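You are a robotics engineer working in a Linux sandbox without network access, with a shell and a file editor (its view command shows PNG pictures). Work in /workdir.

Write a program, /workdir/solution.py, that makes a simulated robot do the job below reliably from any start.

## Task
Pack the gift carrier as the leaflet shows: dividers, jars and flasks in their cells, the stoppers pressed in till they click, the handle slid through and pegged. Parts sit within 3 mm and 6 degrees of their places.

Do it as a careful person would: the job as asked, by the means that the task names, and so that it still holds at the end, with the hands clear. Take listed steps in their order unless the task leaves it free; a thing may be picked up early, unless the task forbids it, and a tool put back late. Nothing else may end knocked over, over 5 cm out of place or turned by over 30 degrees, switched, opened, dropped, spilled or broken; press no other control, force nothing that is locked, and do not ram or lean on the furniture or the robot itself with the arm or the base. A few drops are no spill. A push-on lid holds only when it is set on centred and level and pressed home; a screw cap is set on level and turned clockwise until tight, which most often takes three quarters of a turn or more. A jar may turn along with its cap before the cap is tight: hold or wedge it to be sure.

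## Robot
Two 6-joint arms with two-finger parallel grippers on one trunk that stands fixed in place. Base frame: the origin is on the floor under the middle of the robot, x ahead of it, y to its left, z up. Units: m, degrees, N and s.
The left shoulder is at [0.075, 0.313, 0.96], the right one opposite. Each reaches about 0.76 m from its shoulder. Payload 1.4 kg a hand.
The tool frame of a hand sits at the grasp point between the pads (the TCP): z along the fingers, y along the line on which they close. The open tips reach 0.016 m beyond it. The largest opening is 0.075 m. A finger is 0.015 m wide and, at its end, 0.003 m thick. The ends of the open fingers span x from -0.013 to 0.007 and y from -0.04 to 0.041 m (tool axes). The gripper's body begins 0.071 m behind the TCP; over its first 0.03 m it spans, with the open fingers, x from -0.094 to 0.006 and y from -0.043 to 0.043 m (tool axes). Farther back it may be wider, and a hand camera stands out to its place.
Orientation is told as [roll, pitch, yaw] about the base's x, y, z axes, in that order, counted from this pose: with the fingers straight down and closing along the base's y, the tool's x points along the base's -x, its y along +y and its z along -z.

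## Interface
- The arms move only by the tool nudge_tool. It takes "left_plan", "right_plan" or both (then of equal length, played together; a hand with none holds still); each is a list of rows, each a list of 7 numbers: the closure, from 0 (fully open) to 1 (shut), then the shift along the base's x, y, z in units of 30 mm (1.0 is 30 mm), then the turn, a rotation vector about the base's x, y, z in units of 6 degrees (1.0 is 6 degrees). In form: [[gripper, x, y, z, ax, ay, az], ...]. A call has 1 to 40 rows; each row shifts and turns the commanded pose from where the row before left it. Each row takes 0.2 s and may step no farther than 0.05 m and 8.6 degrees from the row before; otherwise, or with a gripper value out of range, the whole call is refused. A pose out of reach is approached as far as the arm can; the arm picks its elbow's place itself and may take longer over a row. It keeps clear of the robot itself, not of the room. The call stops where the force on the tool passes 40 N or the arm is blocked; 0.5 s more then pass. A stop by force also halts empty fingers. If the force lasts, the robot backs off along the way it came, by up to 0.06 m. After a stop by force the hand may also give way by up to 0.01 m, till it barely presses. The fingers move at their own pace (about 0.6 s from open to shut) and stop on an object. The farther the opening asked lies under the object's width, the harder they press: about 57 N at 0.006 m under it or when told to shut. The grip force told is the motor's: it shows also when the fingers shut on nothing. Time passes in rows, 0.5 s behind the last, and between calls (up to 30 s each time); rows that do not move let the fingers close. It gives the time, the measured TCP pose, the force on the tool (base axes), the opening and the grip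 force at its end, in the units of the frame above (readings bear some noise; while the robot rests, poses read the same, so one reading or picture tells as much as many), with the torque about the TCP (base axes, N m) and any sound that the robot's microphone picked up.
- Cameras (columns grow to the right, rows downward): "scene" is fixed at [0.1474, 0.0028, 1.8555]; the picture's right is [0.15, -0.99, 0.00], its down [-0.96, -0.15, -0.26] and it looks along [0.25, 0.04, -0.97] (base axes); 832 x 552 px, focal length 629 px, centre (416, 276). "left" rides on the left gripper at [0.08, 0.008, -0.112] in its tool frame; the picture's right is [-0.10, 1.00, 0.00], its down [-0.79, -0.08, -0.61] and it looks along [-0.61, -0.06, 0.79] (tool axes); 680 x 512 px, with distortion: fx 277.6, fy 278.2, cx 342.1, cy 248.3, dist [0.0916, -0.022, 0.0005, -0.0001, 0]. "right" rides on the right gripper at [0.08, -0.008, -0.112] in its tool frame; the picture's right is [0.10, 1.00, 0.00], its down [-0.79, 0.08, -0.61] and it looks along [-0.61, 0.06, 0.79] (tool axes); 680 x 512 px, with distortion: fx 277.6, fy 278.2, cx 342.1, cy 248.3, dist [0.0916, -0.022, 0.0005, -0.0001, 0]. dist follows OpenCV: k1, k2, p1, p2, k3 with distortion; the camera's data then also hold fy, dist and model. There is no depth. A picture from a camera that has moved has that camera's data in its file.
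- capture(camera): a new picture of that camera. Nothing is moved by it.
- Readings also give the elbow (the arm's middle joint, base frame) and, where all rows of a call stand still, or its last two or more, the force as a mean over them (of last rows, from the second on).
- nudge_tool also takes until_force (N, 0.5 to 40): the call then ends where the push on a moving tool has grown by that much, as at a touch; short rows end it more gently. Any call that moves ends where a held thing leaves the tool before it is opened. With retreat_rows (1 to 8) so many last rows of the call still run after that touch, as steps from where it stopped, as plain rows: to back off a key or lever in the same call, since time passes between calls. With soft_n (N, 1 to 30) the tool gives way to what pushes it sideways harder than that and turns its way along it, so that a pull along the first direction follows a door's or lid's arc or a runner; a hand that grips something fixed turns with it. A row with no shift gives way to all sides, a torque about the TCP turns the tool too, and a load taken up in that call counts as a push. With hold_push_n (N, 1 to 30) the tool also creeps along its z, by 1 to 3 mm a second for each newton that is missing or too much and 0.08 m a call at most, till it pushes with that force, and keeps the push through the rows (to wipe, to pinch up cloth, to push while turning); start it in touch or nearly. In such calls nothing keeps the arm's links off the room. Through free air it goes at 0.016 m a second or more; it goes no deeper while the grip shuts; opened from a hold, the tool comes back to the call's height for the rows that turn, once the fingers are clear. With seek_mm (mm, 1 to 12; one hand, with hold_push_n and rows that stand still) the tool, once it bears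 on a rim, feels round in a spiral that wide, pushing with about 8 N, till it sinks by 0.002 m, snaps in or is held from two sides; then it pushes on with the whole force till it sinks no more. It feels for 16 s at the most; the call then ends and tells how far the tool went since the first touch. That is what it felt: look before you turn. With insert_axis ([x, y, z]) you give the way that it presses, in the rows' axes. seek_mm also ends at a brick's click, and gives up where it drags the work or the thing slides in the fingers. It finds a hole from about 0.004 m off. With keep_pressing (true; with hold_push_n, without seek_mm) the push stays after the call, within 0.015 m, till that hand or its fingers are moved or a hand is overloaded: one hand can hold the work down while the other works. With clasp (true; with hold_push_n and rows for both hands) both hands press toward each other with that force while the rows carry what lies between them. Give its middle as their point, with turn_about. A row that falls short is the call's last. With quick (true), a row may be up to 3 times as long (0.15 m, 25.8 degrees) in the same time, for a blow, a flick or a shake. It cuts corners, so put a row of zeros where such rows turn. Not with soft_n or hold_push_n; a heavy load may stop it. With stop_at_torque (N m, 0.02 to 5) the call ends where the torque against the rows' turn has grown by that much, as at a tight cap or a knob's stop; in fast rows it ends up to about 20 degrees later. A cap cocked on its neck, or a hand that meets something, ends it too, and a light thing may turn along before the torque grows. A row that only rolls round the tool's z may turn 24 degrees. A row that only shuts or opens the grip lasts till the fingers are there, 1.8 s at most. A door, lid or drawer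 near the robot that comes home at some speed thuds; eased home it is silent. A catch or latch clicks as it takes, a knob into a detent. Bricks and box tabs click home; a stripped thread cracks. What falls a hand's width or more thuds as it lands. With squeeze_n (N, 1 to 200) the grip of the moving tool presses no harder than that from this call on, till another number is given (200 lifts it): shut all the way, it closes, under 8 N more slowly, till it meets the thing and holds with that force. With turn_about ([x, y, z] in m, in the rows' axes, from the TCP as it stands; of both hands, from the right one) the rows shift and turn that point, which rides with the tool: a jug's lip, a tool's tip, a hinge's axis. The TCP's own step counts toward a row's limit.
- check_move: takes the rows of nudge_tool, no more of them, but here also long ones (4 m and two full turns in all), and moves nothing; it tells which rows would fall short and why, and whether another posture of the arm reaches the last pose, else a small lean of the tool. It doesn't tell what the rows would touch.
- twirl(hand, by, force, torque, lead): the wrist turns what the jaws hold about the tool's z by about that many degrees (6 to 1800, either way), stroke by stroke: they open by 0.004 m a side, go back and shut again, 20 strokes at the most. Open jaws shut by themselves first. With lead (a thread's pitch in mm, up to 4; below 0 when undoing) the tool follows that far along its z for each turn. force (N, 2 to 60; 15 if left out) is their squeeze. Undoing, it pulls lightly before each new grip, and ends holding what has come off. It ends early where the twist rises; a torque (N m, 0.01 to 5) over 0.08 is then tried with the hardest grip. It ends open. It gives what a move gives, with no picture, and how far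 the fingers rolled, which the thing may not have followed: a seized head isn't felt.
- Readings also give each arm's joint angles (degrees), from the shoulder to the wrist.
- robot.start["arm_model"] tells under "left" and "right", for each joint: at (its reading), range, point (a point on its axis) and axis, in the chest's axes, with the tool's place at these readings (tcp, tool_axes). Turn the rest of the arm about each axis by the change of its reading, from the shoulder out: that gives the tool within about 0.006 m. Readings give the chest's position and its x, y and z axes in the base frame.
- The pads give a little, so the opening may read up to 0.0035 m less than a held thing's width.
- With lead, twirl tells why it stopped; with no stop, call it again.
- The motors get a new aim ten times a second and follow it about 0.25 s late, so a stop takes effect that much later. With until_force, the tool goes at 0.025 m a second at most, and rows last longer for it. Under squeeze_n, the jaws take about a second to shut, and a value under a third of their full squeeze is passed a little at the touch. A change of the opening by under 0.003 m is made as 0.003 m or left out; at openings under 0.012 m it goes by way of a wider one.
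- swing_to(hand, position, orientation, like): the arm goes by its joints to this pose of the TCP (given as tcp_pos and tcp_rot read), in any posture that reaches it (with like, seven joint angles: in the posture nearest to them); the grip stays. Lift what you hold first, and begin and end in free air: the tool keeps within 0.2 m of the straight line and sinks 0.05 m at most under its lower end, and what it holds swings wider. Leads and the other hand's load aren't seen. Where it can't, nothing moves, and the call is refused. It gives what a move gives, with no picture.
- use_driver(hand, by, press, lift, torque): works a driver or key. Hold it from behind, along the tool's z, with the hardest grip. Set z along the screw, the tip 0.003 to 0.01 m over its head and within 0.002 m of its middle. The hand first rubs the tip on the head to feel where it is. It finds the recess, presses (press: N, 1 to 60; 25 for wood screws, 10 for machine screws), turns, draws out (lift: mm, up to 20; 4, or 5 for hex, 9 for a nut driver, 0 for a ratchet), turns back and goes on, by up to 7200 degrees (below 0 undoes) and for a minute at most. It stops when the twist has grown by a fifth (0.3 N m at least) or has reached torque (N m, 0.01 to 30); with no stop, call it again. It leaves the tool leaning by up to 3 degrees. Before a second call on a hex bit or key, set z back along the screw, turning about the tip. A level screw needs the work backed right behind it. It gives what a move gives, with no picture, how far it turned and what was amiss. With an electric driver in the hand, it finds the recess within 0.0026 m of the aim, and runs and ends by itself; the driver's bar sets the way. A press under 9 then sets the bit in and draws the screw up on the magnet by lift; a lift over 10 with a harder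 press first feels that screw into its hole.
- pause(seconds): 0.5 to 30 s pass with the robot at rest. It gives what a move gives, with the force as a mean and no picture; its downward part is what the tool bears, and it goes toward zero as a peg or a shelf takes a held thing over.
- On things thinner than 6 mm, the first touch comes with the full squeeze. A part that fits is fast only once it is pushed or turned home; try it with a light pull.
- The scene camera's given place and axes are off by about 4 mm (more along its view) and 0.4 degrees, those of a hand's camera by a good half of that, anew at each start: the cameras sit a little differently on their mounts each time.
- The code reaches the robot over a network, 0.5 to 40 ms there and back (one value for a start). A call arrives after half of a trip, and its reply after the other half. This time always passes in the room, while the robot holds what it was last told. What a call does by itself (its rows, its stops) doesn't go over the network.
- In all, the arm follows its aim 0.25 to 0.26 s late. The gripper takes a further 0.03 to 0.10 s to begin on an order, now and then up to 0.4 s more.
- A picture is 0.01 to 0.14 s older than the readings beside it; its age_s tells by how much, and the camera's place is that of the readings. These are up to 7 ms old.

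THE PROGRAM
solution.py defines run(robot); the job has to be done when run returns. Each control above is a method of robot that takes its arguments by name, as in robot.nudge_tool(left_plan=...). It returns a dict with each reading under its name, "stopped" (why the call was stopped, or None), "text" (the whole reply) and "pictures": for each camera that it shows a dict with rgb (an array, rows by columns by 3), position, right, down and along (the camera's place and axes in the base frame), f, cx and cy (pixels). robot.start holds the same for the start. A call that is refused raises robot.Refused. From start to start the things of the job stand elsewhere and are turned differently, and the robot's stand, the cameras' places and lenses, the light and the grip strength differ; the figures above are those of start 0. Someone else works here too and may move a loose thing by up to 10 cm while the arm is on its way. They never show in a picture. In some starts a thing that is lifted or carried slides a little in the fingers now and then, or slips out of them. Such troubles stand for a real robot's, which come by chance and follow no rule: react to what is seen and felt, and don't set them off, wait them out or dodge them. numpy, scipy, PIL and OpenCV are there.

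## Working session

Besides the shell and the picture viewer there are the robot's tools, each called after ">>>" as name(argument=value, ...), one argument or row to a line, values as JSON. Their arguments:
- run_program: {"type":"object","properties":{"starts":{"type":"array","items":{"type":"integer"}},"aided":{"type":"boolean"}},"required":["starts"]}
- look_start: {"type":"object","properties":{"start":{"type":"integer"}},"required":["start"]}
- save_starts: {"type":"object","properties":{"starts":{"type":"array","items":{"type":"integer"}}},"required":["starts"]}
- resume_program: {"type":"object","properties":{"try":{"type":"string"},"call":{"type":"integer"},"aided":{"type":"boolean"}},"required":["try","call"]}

Start 0 reads:
time: 0.0
left_tcp_pos: [0.2324, 0.4921, 1.0002]
left_tcp_rot: [0.4, 0.0, 0.7]
left_ft_force: [0.4, 0.6, -0.9]
left_torque: [0.03, -0.01, -0.02]
left_opening: 0.075
left_finger_force: 0.0
left_joint angles: [-41.5, 3.7, 0.0, 96.2, 79.8, 90.3, -40.8]
left_elbow: [0.088, 0.3241, 1.2229]
right_tcp_pos: [0.284, -0.4269, 1.0]
right_tcp_rot: [-0.4, 0.2, -0.5]
right_ft_force: [0.1, -0.7, -0.6]
right_torque: [0.0, -0.01, 0.01]
right_opening: 0.075
right_finger_force: 0.0
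right_joint angles: [-25.1, 5.5, 0.0, 94.4, 80.2, 90.5, -24.6]
right_elbow: [0.1012, -0.3189, 1.2229]
chest position: [-0.0, 0.0001, 0.9601]
chest axes: [[1.0, 0.0, 0.0], [0.0, 1.0, 0.0], [0.0, 0.0, 1.0]]
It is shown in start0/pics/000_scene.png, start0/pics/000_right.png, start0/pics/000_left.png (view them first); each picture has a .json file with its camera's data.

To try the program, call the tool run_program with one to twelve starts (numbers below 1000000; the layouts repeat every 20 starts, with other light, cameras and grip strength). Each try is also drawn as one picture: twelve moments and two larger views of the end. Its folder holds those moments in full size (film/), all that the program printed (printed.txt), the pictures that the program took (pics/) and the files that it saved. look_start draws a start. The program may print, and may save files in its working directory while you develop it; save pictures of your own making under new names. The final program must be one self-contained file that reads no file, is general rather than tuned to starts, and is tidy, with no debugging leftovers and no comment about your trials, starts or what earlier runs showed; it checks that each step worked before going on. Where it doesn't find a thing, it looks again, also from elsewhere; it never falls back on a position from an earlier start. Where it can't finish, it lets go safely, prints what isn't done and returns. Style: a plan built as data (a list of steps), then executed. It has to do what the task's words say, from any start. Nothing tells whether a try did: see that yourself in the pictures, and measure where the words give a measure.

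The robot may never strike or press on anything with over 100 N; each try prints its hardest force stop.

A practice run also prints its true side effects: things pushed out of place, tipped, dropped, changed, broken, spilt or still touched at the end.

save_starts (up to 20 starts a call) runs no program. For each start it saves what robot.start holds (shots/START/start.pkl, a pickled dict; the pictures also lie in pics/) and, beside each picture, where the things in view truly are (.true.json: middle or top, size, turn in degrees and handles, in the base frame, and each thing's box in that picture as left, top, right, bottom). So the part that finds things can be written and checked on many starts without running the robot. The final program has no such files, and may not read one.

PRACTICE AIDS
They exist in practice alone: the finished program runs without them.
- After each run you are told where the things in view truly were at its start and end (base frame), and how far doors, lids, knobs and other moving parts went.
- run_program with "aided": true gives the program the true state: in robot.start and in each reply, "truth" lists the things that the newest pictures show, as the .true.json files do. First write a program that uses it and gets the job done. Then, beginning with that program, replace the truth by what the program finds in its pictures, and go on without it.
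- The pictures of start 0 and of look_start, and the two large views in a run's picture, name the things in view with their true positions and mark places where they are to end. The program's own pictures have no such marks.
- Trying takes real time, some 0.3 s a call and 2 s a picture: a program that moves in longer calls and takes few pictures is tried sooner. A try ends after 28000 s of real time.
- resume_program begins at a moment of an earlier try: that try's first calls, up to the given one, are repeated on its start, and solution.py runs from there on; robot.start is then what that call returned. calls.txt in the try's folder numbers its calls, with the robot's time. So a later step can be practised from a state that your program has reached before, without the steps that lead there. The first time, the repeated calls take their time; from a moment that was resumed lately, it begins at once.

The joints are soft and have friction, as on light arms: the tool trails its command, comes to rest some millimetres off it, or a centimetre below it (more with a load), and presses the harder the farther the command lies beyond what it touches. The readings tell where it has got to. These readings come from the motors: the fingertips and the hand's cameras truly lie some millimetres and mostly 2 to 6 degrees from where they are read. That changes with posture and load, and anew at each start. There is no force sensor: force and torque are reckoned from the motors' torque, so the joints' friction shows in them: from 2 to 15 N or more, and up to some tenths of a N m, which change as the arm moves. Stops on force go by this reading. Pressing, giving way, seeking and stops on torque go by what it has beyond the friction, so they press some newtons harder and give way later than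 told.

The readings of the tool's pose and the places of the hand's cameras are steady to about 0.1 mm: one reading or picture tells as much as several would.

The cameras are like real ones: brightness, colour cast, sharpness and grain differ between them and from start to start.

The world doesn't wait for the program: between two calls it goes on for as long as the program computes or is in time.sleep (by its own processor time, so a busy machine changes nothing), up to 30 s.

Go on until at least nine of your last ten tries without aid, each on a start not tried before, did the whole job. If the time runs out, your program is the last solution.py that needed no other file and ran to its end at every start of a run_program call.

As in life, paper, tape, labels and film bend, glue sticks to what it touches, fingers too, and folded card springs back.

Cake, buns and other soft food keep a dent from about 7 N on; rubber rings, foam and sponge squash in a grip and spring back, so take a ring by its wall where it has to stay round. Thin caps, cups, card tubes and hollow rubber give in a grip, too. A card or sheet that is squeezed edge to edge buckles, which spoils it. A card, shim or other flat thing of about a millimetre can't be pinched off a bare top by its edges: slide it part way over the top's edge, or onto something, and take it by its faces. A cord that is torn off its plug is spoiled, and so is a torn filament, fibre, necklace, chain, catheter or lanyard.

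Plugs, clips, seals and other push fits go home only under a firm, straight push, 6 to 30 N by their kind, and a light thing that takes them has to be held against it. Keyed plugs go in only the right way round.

```bash
cd /workdir; ls -laR . | head -50; cat start0/pics/*.json; nproc; free -g; python3 -c "import cv2, numpy, scipy; print(cv2.__version__, numpy.__version__, scipy.__version__)"
```

```text
.:
total 16
drwxr-xr-x  4 agent agent 4096 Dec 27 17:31 .
drwxr-xr-x 22 root  root  4096 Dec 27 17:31 ..
drwxr-xr-x  2 agent agent 4096 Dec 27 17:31 pics
drwxr-xr-x  3 agent agent 4096 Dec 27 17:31 start0

./pics:
total 8
drwxr-xr-x 2 agent agent 4096 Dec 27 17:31 .
drwxr-xr-x 4 agent agent 4096 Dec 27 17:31 ..

./start0:
total 12
drwxr-xr-x 3 agent agent 4096 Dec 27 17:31 .
drwxr-xr-x 4 agent agent 4096 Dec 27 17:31 ..
drwxr-xr-x 2 agent agent 4096 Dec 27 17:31 pics

./start0/pics:
total 1684
drwxr-xr-x 2 agent agent   4096 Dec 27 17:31 .
drwxr-xr-x 3 agent agent   4096 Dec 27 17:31 ..
-rw-r--r-- 1 agent agent    276 Jan  1  1970 000_left.json
-rw-r--r-- 1 agent agent 430189 Jan  1  1970 000_left.png
-rw-r--r-- 1 agent agent    278 Jan  1  1970 000_right.json
-rw-r--r-- 1 agent agent 524656 Jan  1  1970 000_right.png
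-rw-r--r-- 1 agent agent    198 Jan  1  1970 000_scene.json
-rw-r--r-- 1 agent agent 738785 Jan  1  1970 000_scene.png
{"position": [0.1526, 0.4972, 1.1115], "right": [0.0868, 0.9962, 0.0079], "down": [0.7875, -0.0735, 0.612], "along": [0.6102, -0.0468, -0.7908], "f": 277.6, "cx": 342.1, "cy": 248.3, "fy": 278.2, "dist": [0.0916, -0.022, 0.0005, -0.0001, 0], "model": "radial", "age_s": 0.046}{"position": [0.2041, -0.4346, 1.1129], "right": [-0.0872, 0.9962, -0.0069], "down": [0.7894, 0.0733, 0.6096], "along": [0.6078, 0.0477, -0.7927], "f": 277.6, "cx": 342.1, "cy": 248.3, "fy": 278.2, "dist": [0.0916, -0.022, 0.0005, -0.0001, 0], "model": "radial", "age_s": 0.038}{"position": [0.1474, 0.0028, 1.8555], "right": [0.1503, -0.9886, 0.0], "down": [-0.9554, -0.1452, -0.2572], "along": [0.2543, 0.0387, -0.9663], "f": 629.4, "cx": 416.0, "cy": 276.0, "age_s": 0.025}2
               total        used        free      shared  buff/cache   available
Mem:               3           0           3           0           0           3
Swap:              0           0           0
4.12.0 2.3.5 1.16.1
```

View /workdir/start0/pics/000_scene.png

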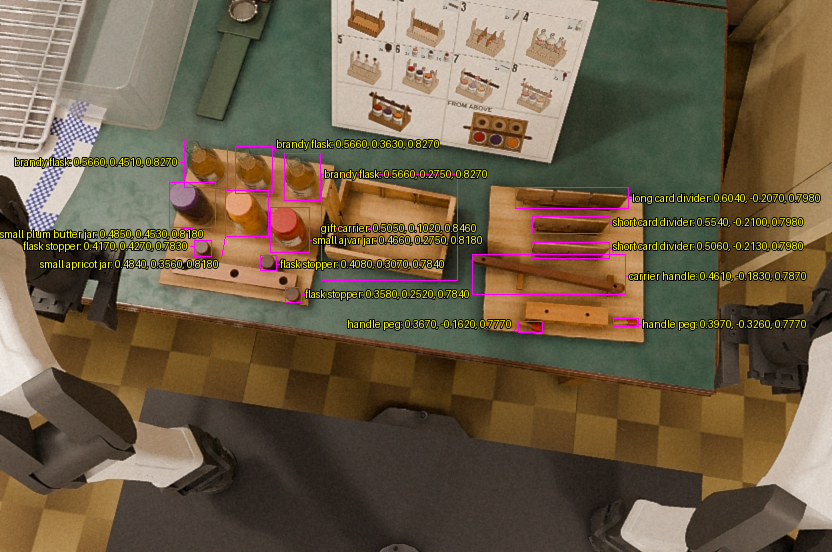

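View /workdir/start0/pics/000_left.png

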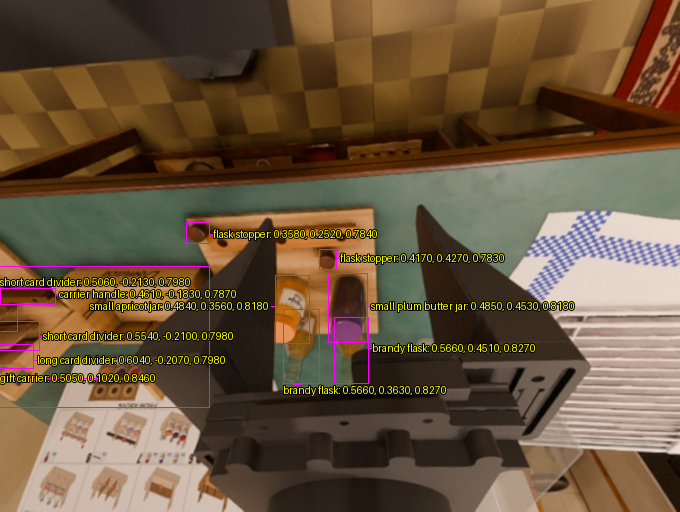

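View /workdir/start0/pics/000_right.png

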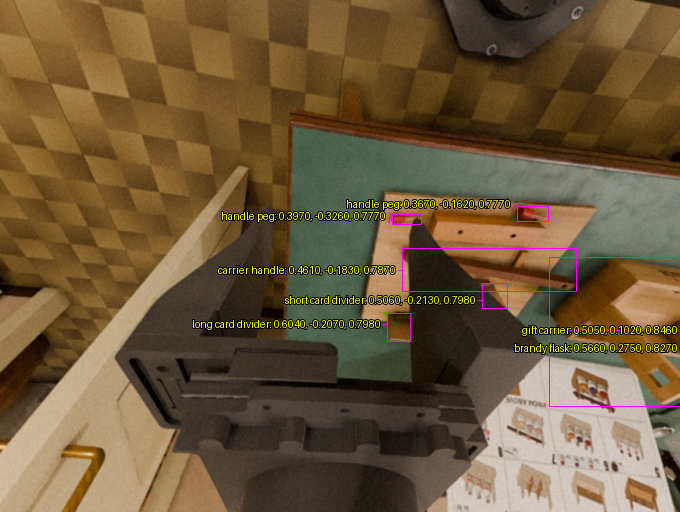

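>>> save_starts(
  starts=[0,1,2,3,4,5,6,7,8,9,10,11,12,13,14,15,16,17,18,19],
)

```text
shots/0: start.pkl, pics/000_scene.true.json, pics/000_right.true.json, pics/000_left.true.json
shots/1: start.pkl, pics/000_scene.true.json, pics/000_right.true.json, pics/000_left.true.json
shots/2: start.pkl, pics/000_scene.true.json, pics/000_right.true.json, pics/000_left.true.json
shots/3: start.pkl, pics/000_scene.true.json, pics/000_right.true.json, pics/000_left.true.json
shots/4: start.pkl, pics/000_scene.true.json, pics/000_right.true.json, pics/000_left.true.json
shots/5: start.pkl, pics/000_scene.true.json, pics/000_right.true.json, pics/000_left.true.json
shots/6: start.pkl, pics/000_scene.true.json, pics/000_right.true.json, pics/000_left.true.json
shots/7: start.pkl, pics/000_scene.true.json, pics/000_right.true.json, pics/000_left.true.json
shots/8: start.pkl, pics/000_scene.true.json, pics/000_right.true.json, pics/000_left.true.json
shots/9: start.pkl, pics/000_scene.true.json, pics/000_right.true.json, pics/000_left.true.json
shots/10: start.pkl, pics/000_scene.true.json, pics/000_right.true.json, pics/000_left.true.json
shots/11: start.pkl, pics/000_scene.true.json, pics/000_right.true.json, pics/000_left.true.json
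shots/12: start.pkl, pics/000_scene.true.json, pics/000_right.true.json, pics/000_left.true.json
shots/13: start.pkl, pics/000_scene.true.json, pics/000_right.true.json, pics/000_left.true.json
shots/14: start.pkl, pics/000_scene.true.json, pics/000_right.true.json, pics/000_left.true.json
shots/15: start.pkl, pics/000_scene.true.json, pics/000_right.true.json, pics/000_left.true.json
shots/16: start.pkl, pics/000_scene.true.json, pics/000_right.true.json, pics/000_left.true.json
shots/17: start.pkl, pics/000_scene.true.json, pics/000_right.true.json, pics/000_left.true.json
shots/18: start.pkl, pics/000_scene.true.json, pics/000_right.true.json, pics/000_left.true.json
shots/19: start.pkl, pics/000_scene.true.json, pics/000_right.true.json, pics/000_left.true.json
```

```bash
cd /workdir; ls -la shots/0 shots/0/pics; cat shots/0/pics/000_scene.true.json; python3 -c "
import pickle
d=pickle.load(open('shots/0/start.pkl','rb'))
for k,v in d.items():
    if k=='pictures':
        for c,p in v.items(): print(c,{a:(b if a!='rgb' else b.shape) for a,b in p.items()})
    else: print(k,':',v)
"; pip list 2>/dev/null
```

```text
shots/0:
total 3404
drwxr-xr-x  3 agent agent    4096 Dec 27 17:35 .
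drwxr-xr-x 22 agent agent    4096 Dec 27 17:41 ..
drwxr-xr-x  2 agent agent    4096 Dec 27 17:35 pics
-rw-r--r--  1 agent agent 3471573 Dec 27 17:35 start.pkl

shots/0/pics:
total 1736
drwxr-xr-x 2 agent agent   4096 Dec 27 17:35 .
drwxr-xr-x 3 agent agent   4096 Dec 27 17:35 ..
-rw-r--r-- 1 agent agent    276 Jan  1  1970 000_left.json
-rw-r--r-- 1 agent agent 433111 Jan  1  1970 000_left.png
-rw-r--r-- 1 agent agent   2683 Jan  1  1970 000_left.true.json
-rw-r--r-- 1 agent agent    278 Jan  1  1970 000_right.json
-rw-r--r-- 1 agent agent 549855 Jan  1  1970 000_right.png
-rw-r--r-- 1 agent agent   2571 Jan  1  1970 000_right.true.json
-rw-r--r-- 1 agent agent    198 Jan  1  1970 000_scene.json
-rw-r--r-- 1 agent agent 755328 Jan  1  1970 000_scene.png
-rw-r--r-- 1 agent agent   2832 Jan  1  1970 000_scene.true.json
{"time_s": 0.0, "things": [{"name": "gift carrier", "centre": [0.505, 0.102, 0.846], "size": [0.208, 0.143, 0.172], "yaw": -93.0, "tilt": 0, "foot_top_z": [0.76, 0.932], "box": [321, 174, 457, 280]}, {"name": "long card divider", "centre": [0.604, -0.207, 0.798], "size": [0.191, 0.003, 0.056], "yaw": -86.0, "tilt": 0, "foot_top_z": [0.77, 0.826], "box": [515, 187, 628, 208]}, {"name": "carrier handle", "centre": [0.461, -0.183, 0.787], "size": [0.268, 0.014, 0.018], "yaw": -93.0, "tilt": 0, "foot_top_z": [0.778, 0.796], "box": [472, 254, 625, 294]}, {"name": "small ajvar jar", "centre": [0.466, 0.275, 0.818], "size": [0.056, 0.056, 0.096], "yaw": -90.0, "tilt": 0, "foot_top_z": [0.77, 0.866], "box": [270, 207, 309, 252]}, {"name": "brandy flask", "centre": [0.566, 0.451, 0.827], "size": [0.056, 0.056, 0.115], "yaw": -90.0, "tilt": 0, "foot_top_z": [0.77, 0.885], "box": [184, 139, 227, 187]}, {"name": "small plum butter jar", "centre": [0.485, 0.453, 0.818],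 "size": [0.056, 0.056, 0.096], "yaw": 119.0, "tilt": 0, "foot_top_z": [0.77, 0.866], "box": [169, 182, 215, 227]}, {"name": "brandy flask", "centre": [0.566, 0.363, 0.827], "size": [0.056, 0.056, 0.115], "yaw": -90.0, "tilt": 0, "foot_top_z": [0.77, 0.885], "box": [235, 146, 272, 193]}, {"name": "small apricot jar", "centre": [0.484, 0.356, 0.818], "size": [0.056, 0.056, 0.096], "yaw": -145.0, "tilt": 0, "foot_top_z": [0.77, 0.866], "box": [225, 190, 268, 236]}, {"name": "brandy flask", "centre": [0.566, 0.275, 0.827], "size": [0.056, 0.056, 0.115], "yaw": -90.0, "tilt": 0, "foot_top_z": [0.77, 0.885], "box": [284, 153, 320, 200]}, {"name": "short card divider", "centre": [0.554, -0.21, 0.798], "size": [0.126, 0.003, 0.056], "yaw": -86.0, "tilt": 0, "foot_top_z": [0.77, 0.826], "box": [532, 216, 609, 233]}, {"name": "handle peg", "centre": [0.367, -0.162, 0.777], "size": [0.014, 0.014, 0.04], "yaw": -9.0, "tilt": 90, "foot_top_z": [0.77, 0.784], "box": [518, 321, 542, 332]}, {"name": "short card divider", "centre": [0.506, -0.213, 0.798], "size": [0.126, 0.003, 0.056], "yaw": -86.0, "tilt": 0, "foot_top_z": [0.77, 0.826], "box": [531, 242, 609, 258]}, {"name": "handle peg", "centre": [0.397, -0.326, 0.777], "size": [0.014, 0.014, 0.04], "yaw": 11.0, "tilt": 90, "foot_top_z": [0.77, 0.784], "box": [613, 318, 638, 326]}, {"name": "flask stopper", "centre": [0.417, 0.427, 0.783], "size": [0.025, 0.025, 0.027], "yaw": 91.0, "tilt": 0, "foot_top_z": [0.77, 0.797], "box": [194, 240, 211, 256]}, {"name": "flask stopper", "centre": [0.408, 0.307, 0.784], "size": [0.025, 0.025, 0.027], "yaw": 47.0, "tilt": 1, "foot_top_z": [0.77, 0.797], "box": [260, 255, 276, 270]}, {"name": "flask stopper", "centre": [0.358, 0.252, 0.784], "size": [0.025, 0.025, 0.027], "yaw": 91.0, "tilt": 4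, "foot_top_z": [0.77, 0.798], "box": [285, 287, 301, 302]}]}stopped : None
text : time: 0.0
left_tcp_pos: [0.2324, 0.4921, 1.0002]
left_tcp_rot: [0.4, 0.0, 0.7]
left_ft_force: [0.4, 0.6, -0.9]
left_torque: [0.03, -0.01, -0.02]
left_opening: 0.075
left_finger_force: 0.0
left_joint angles: [-41.5, 3.7, 0.0, 96.2, 79.8, 90.3, -40.8]
left_elbow: [0.088, 0.3241, 1.2229]
right_tcp_pos: [0.284, -0.4269, 1.0]
right_tcp_rot: [-0.4, 0.2, -0.5]
right_ft_force: [0.1, -0.7, -0.6]
right_torque: [0.0, -0.01, 0.01]
right_opening: 0.075
right_finger_force: 0.0
right_joint angles: [-25.1, 5.5, 0.0, 94.4, 80.2, 90.5, -24.6]
right_elbow: [0.1012, -0.3189, 1.2229]
chest position: [-0.0, 0.0001, 0.9601]
chest axes: [[1.0, 0.0, 0.0], [0.0, 1.0, 0.0], [0.0, 0.0, 1.0]]
time : 0.0
left_tcp_pos : [0.2324, 0.4921, 1.0002]
left_tcp_rot : [0.4, 0.0, 0.7]
left_ft_force : [0.4, 0.6, -0.9]
left_torque : [0.03, -0.01, -0.02]
left_opening : 0.075
left_finger_force : 0.0
left_joint angles : [-41.5, 3.7, 0.0, 96.2, 79.8, 90.3, -40.8]
left_elbow : [0.088, 0.3241, 1.2229]
right_tcp_pos : [0.284, -0.4269, 1.0]
right_tcp_rot : [-0.4, 0.2, -0.5]
right_ft_force : [0.1, -0.7, -0.6]
right_torque : [0.0, -0.01, 0.01]
right_opening : 0.075
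right_finger_force : 0.0
right_joint angles : [-25.1, 5.5, 0.0, 94.4, 80.2, 90.5, -24.6]
right_elbow : [0.1012, -0.3189, 1.2229]
chest position : [-0.0, 0.0001, 0.9601]
chest axes : [[1.0, 0.0, 0.0], [0.0, 1.0, 0.0], [0.0, 0.0, 1.0]]
scene {'position': array([0.1474, 0.0028, 1.8555]), 'right': array([ 0.1503, -0.9886,  0.    ]), 'down': array([-0.9554, -0.1452, -0.2572]), 'along': array([ 0.2543,  0.0387, -0.9663]), 'f': 629.4, 'cx': 416.0, 'cy': 276.0, 'age_s': 0.025, 'rgb': (552, 832, 3)}
right {'position': array([ 0.2041, -0.4346,  1.1129]), 'right': array([-0.0872,  0.9962, -0.0069]), 'down': array([0.7894, 0.0733, 0.6096]), 'along': array([ 0.6078,  0.0477, -0.7927]), 'f': 277.6, 'cx': 342.1, 'cy': 248.3, 'fy': 278.2, 'dist': array([ 0.0916, -0.022 ,  0.0005, -0.0001,  0.    ]), 'model': 'radial', 'age_s': 0.038, 'rgb': (512, 680, 3)}
left {'position': array([0.1526, 0.4972, 1.1115]), 'right': array([0.0868, 0.9962, 0.0079]), 'down': array([ 0.7875, -0.0735,  0.612 ]), 'along': array([ 0.6102, -0.0468, -0.7908]), 'f': 277.6, 'cx': 342.1, 'cy': 248.3, 'fy': 278.2, 'dist': array([ 0.0916, -0.022 ,  0.0005, -0.0001,  0.    ]), 'model': 'radial', 'age_s': 0.046, 'rgb': (512, 680, 3)}
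arm_model : {'left': {'at': [-41.46, 3.66, 0.0, 96.21, 79.84, 90.34, -40.79], 'range': [[-148.0, 173.0], [-88.0, 118.0], [0.0, 0.0], [2.0, 175.0], [-88.0, 88.0], [2.0, 178.0], [-118.0, 118.0]], 'point': [[0.06, 0.3, -0.0409], [0.075, 0.3132, 0.0], [0.075, 0.3132, 0.0], [0.0876, 0.3244, 0.2635], [0.2762, 0.491, 0.2806], [0.3061, 0.5174, 0.2068], [0.2765, 0.4915, 0.1713]], 'axis': [[0.0, 0.0, -1.0], [-0.6621, 0.7494, 0.0], [0.0, 0.0, 0.0], [-0.6621, 0.7494, 0.0], [-0.6621, 0.7494, 0.0], [0.7494, 0.6621, 0.0051], [0.0001, -0.0078, 1.0]], 'slides': [False, False, False, False, False, False, False], 'tcp': [0.2325, 0.492, 0.0403], 'tool_axes': [[-0.9999, -0.0116, 0.0], [-0.0116, 0.9999, 0.0078], [-0.0001, 0.0078, -1.0]]}, 'right': {'at': [-25.14, 5.45, 0.0, 94.38, 80.16, 90.46, -24.61], 'range': [[-148.0, 173.0], [-88.0, 118.0], [0.0, 0.0], [2.0, 175.0], [-88.0, 88.0], [2.0, 178.0], [-118.0, 118.0]], 'point': [[0.06, -0.3, -0.0409], [0.0781, -0.3085, 0.0], [0.0781, -0.3085, 0.0], [0.1008, -0.3191, 0.2628], [0.3286, -0.426, 0.2801], [0.3644, -0.4428, 0.2061], [0.3285, -0.4263, 0.1708]], 'axis': [[0.0, 0.0, 1.0], [0.4248, 0.9053, 0.0], [0.0, 0.0, 0.0], [0.4248, 0.9053, 0.0], [0.4248, 0.9053, 0.0], [-0.9053, 0.4248, -0.0002], [-0.0032, -0.0073, -1.0]], 'slides': [False, False, False, False, False, False, False], 'tcp': [0.2841, -0.4269, 0.0399], 'tool_axes': [[-1.0, 0.0092, 0.0031], [0.0092, 0.9999, -0.0074], [-0.0032, -0.0073, -1.0]]}}
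```

```bash
cd /workdir; which gcc g++ cc clang python3; python3 --version; python3 - <<'E'
import pkgutil
print(sorted(m.name for m in pkgutil.iter_modules() if not m.name.startswith('_'))[:400])
E
mkdir -p v; python3 - <<'E'
import cv2, numpy as np
for k in range(5):
    ims=[cv2.imread(f'shots/{i}/pics/000_scene.png') for i in range(4*k,4*k+4)]
    cv2.imwrite(f'v/scenes{k}.png',np.vstack([np.hstack(ims[:2]),np.hstack(ims[2:])]))
im=cv2.imread('shots/0/pics/000_scene.png')
cv2.imwrite('v/leaf.png',cv2.resize(im[0:180,320:610],None,fx=5,fy=5,interpolation=cv2.INTER_CUBIC))
cv2.imwrite('v/parts.png',cv2.resize(im[130:360,150:660],None,fx=3,fy=3,interpolation=cv2.INTER_CUBIC))
E
```

```text
/bin/python3
Python 3.13.15
['OpenGL', 'PIL', 'abc', 'absl', 'antigravity', 'argparse', 'array', 'ast', 'asyncio', 'base64', 'bdb', 'binascii', 'bisect', 'bz2', 'cProfile', 'calendar', 'cmath', 'cmd', 'code', 'codecs', 'codeop', 'collections', 'colorsys', 'compileall', 'concurrent', 'configparser', 'contextlib', 'contextvars', 'copy', 'copyreg', 'csv', 'ctypes', 'curses', 'cv2', 'dataclasses', 'datetime', 'dbm', 'decimal', 'difflib', 'dis', 'doctest', 'email', 'encodings', 'ensurepip', 'enum', 'etils', 'fcntl', 'filecmp', 'fileinput', 'fnmatch', 'fractions', 'fsspec', 'ftplib', 'functools', 'genericpath', 'getopt', 'getpass', 'gettext', 'glfw', 'glob', 'graphlib', 'grp', 'gzip', 'hashlib', 'heapq', 'hmac', 'html', 'http', 'idlelib', 'imaplib', 'importlib', 'importlib_resources', 'inspect', 'io', 'ipaddress', 'json', 'keyword', 'linecache', 'locale', 'logging', 'lzma', 'mailbox', 'math', 'mimetypes', 'mmap', 'modulefinder', 'mujoco', 'multiprocessing', 'netrc', 'ntpath', 'nturl2path', 'numbers', 'numpy', 'opcode', 'operator', 'optparse', 'os', 'pathlib', 'pdb', 'pickle', 'pickletools',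 'pkgutil', 'platform', 'plistlib', 'poplib', 'posixpath', 'pprint', 'profile', 'pstats', 'pty', 'py_compile', 'pyclbr', 'pydoc', 'pydoc_data', 'pyexpat', 'queue', 'quopri', 'random', 're', 'readline', 'reprlib', 'resource', 'rlcompleter', 'robot_link', 'runpy', 'sched', 'scipy', 'secrets', 'select', 'selectors', 'shelve', 'shlex', 'shutil', 'signal', 'site', 'smtplib', 'socket', 'socketserver', 'sqlite3', 'sre_compile', 'sre_constants', 'sre_parse', 'ssl', 'stat', 'statistics', 'string', 'stringprep', 'struct', 'subprocess', 'symtable', 'sysconfig', 'syslog', 'tabnanny', 'tarfile', 'tempfile', 'termios', 'test', 'textwrap', 'this', 'threading', 'timeit', 'tkinter', 'token', 'tokenize', 'tomllib', 'trace', 'traceback', 'tracemalloc', 'tty', 'turtle', 'turtledemo', 'types', 'typing', 'typing_extensions', 'unicodedata', 'unittest', 'urllib', 'uuid', 'venv', 'warnings', 'wave', 'weakref', 'webbrowser', 'wsgiref', 'xml', 'xmlrpc', 'xxlimited', 'xxlimited_35', 'xxsubtype', 'zipapp', 'zipfile', 'zipimport', 'zipp', 'zlib', 'zoneinfo']which: no gcc in (/usr/local/sbin:/usr/local/bin:/usr/sbin:/usr/bin:/sbin:/bin)
which: no g++ in (/usr/local/sbin:/usr/local/bin:/usr/sbin:/usr/bin:/sbin:/bin)
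which: no cc in (/usr/local/sbin:/usr/local/bin:/usr/sbin:/usr/bin:/sbin:/bin)
which: no clang in (/usr/local/sbin:/usr/local/bin:/usr/sbin:/usr/bin:/sbin:/bin)
```

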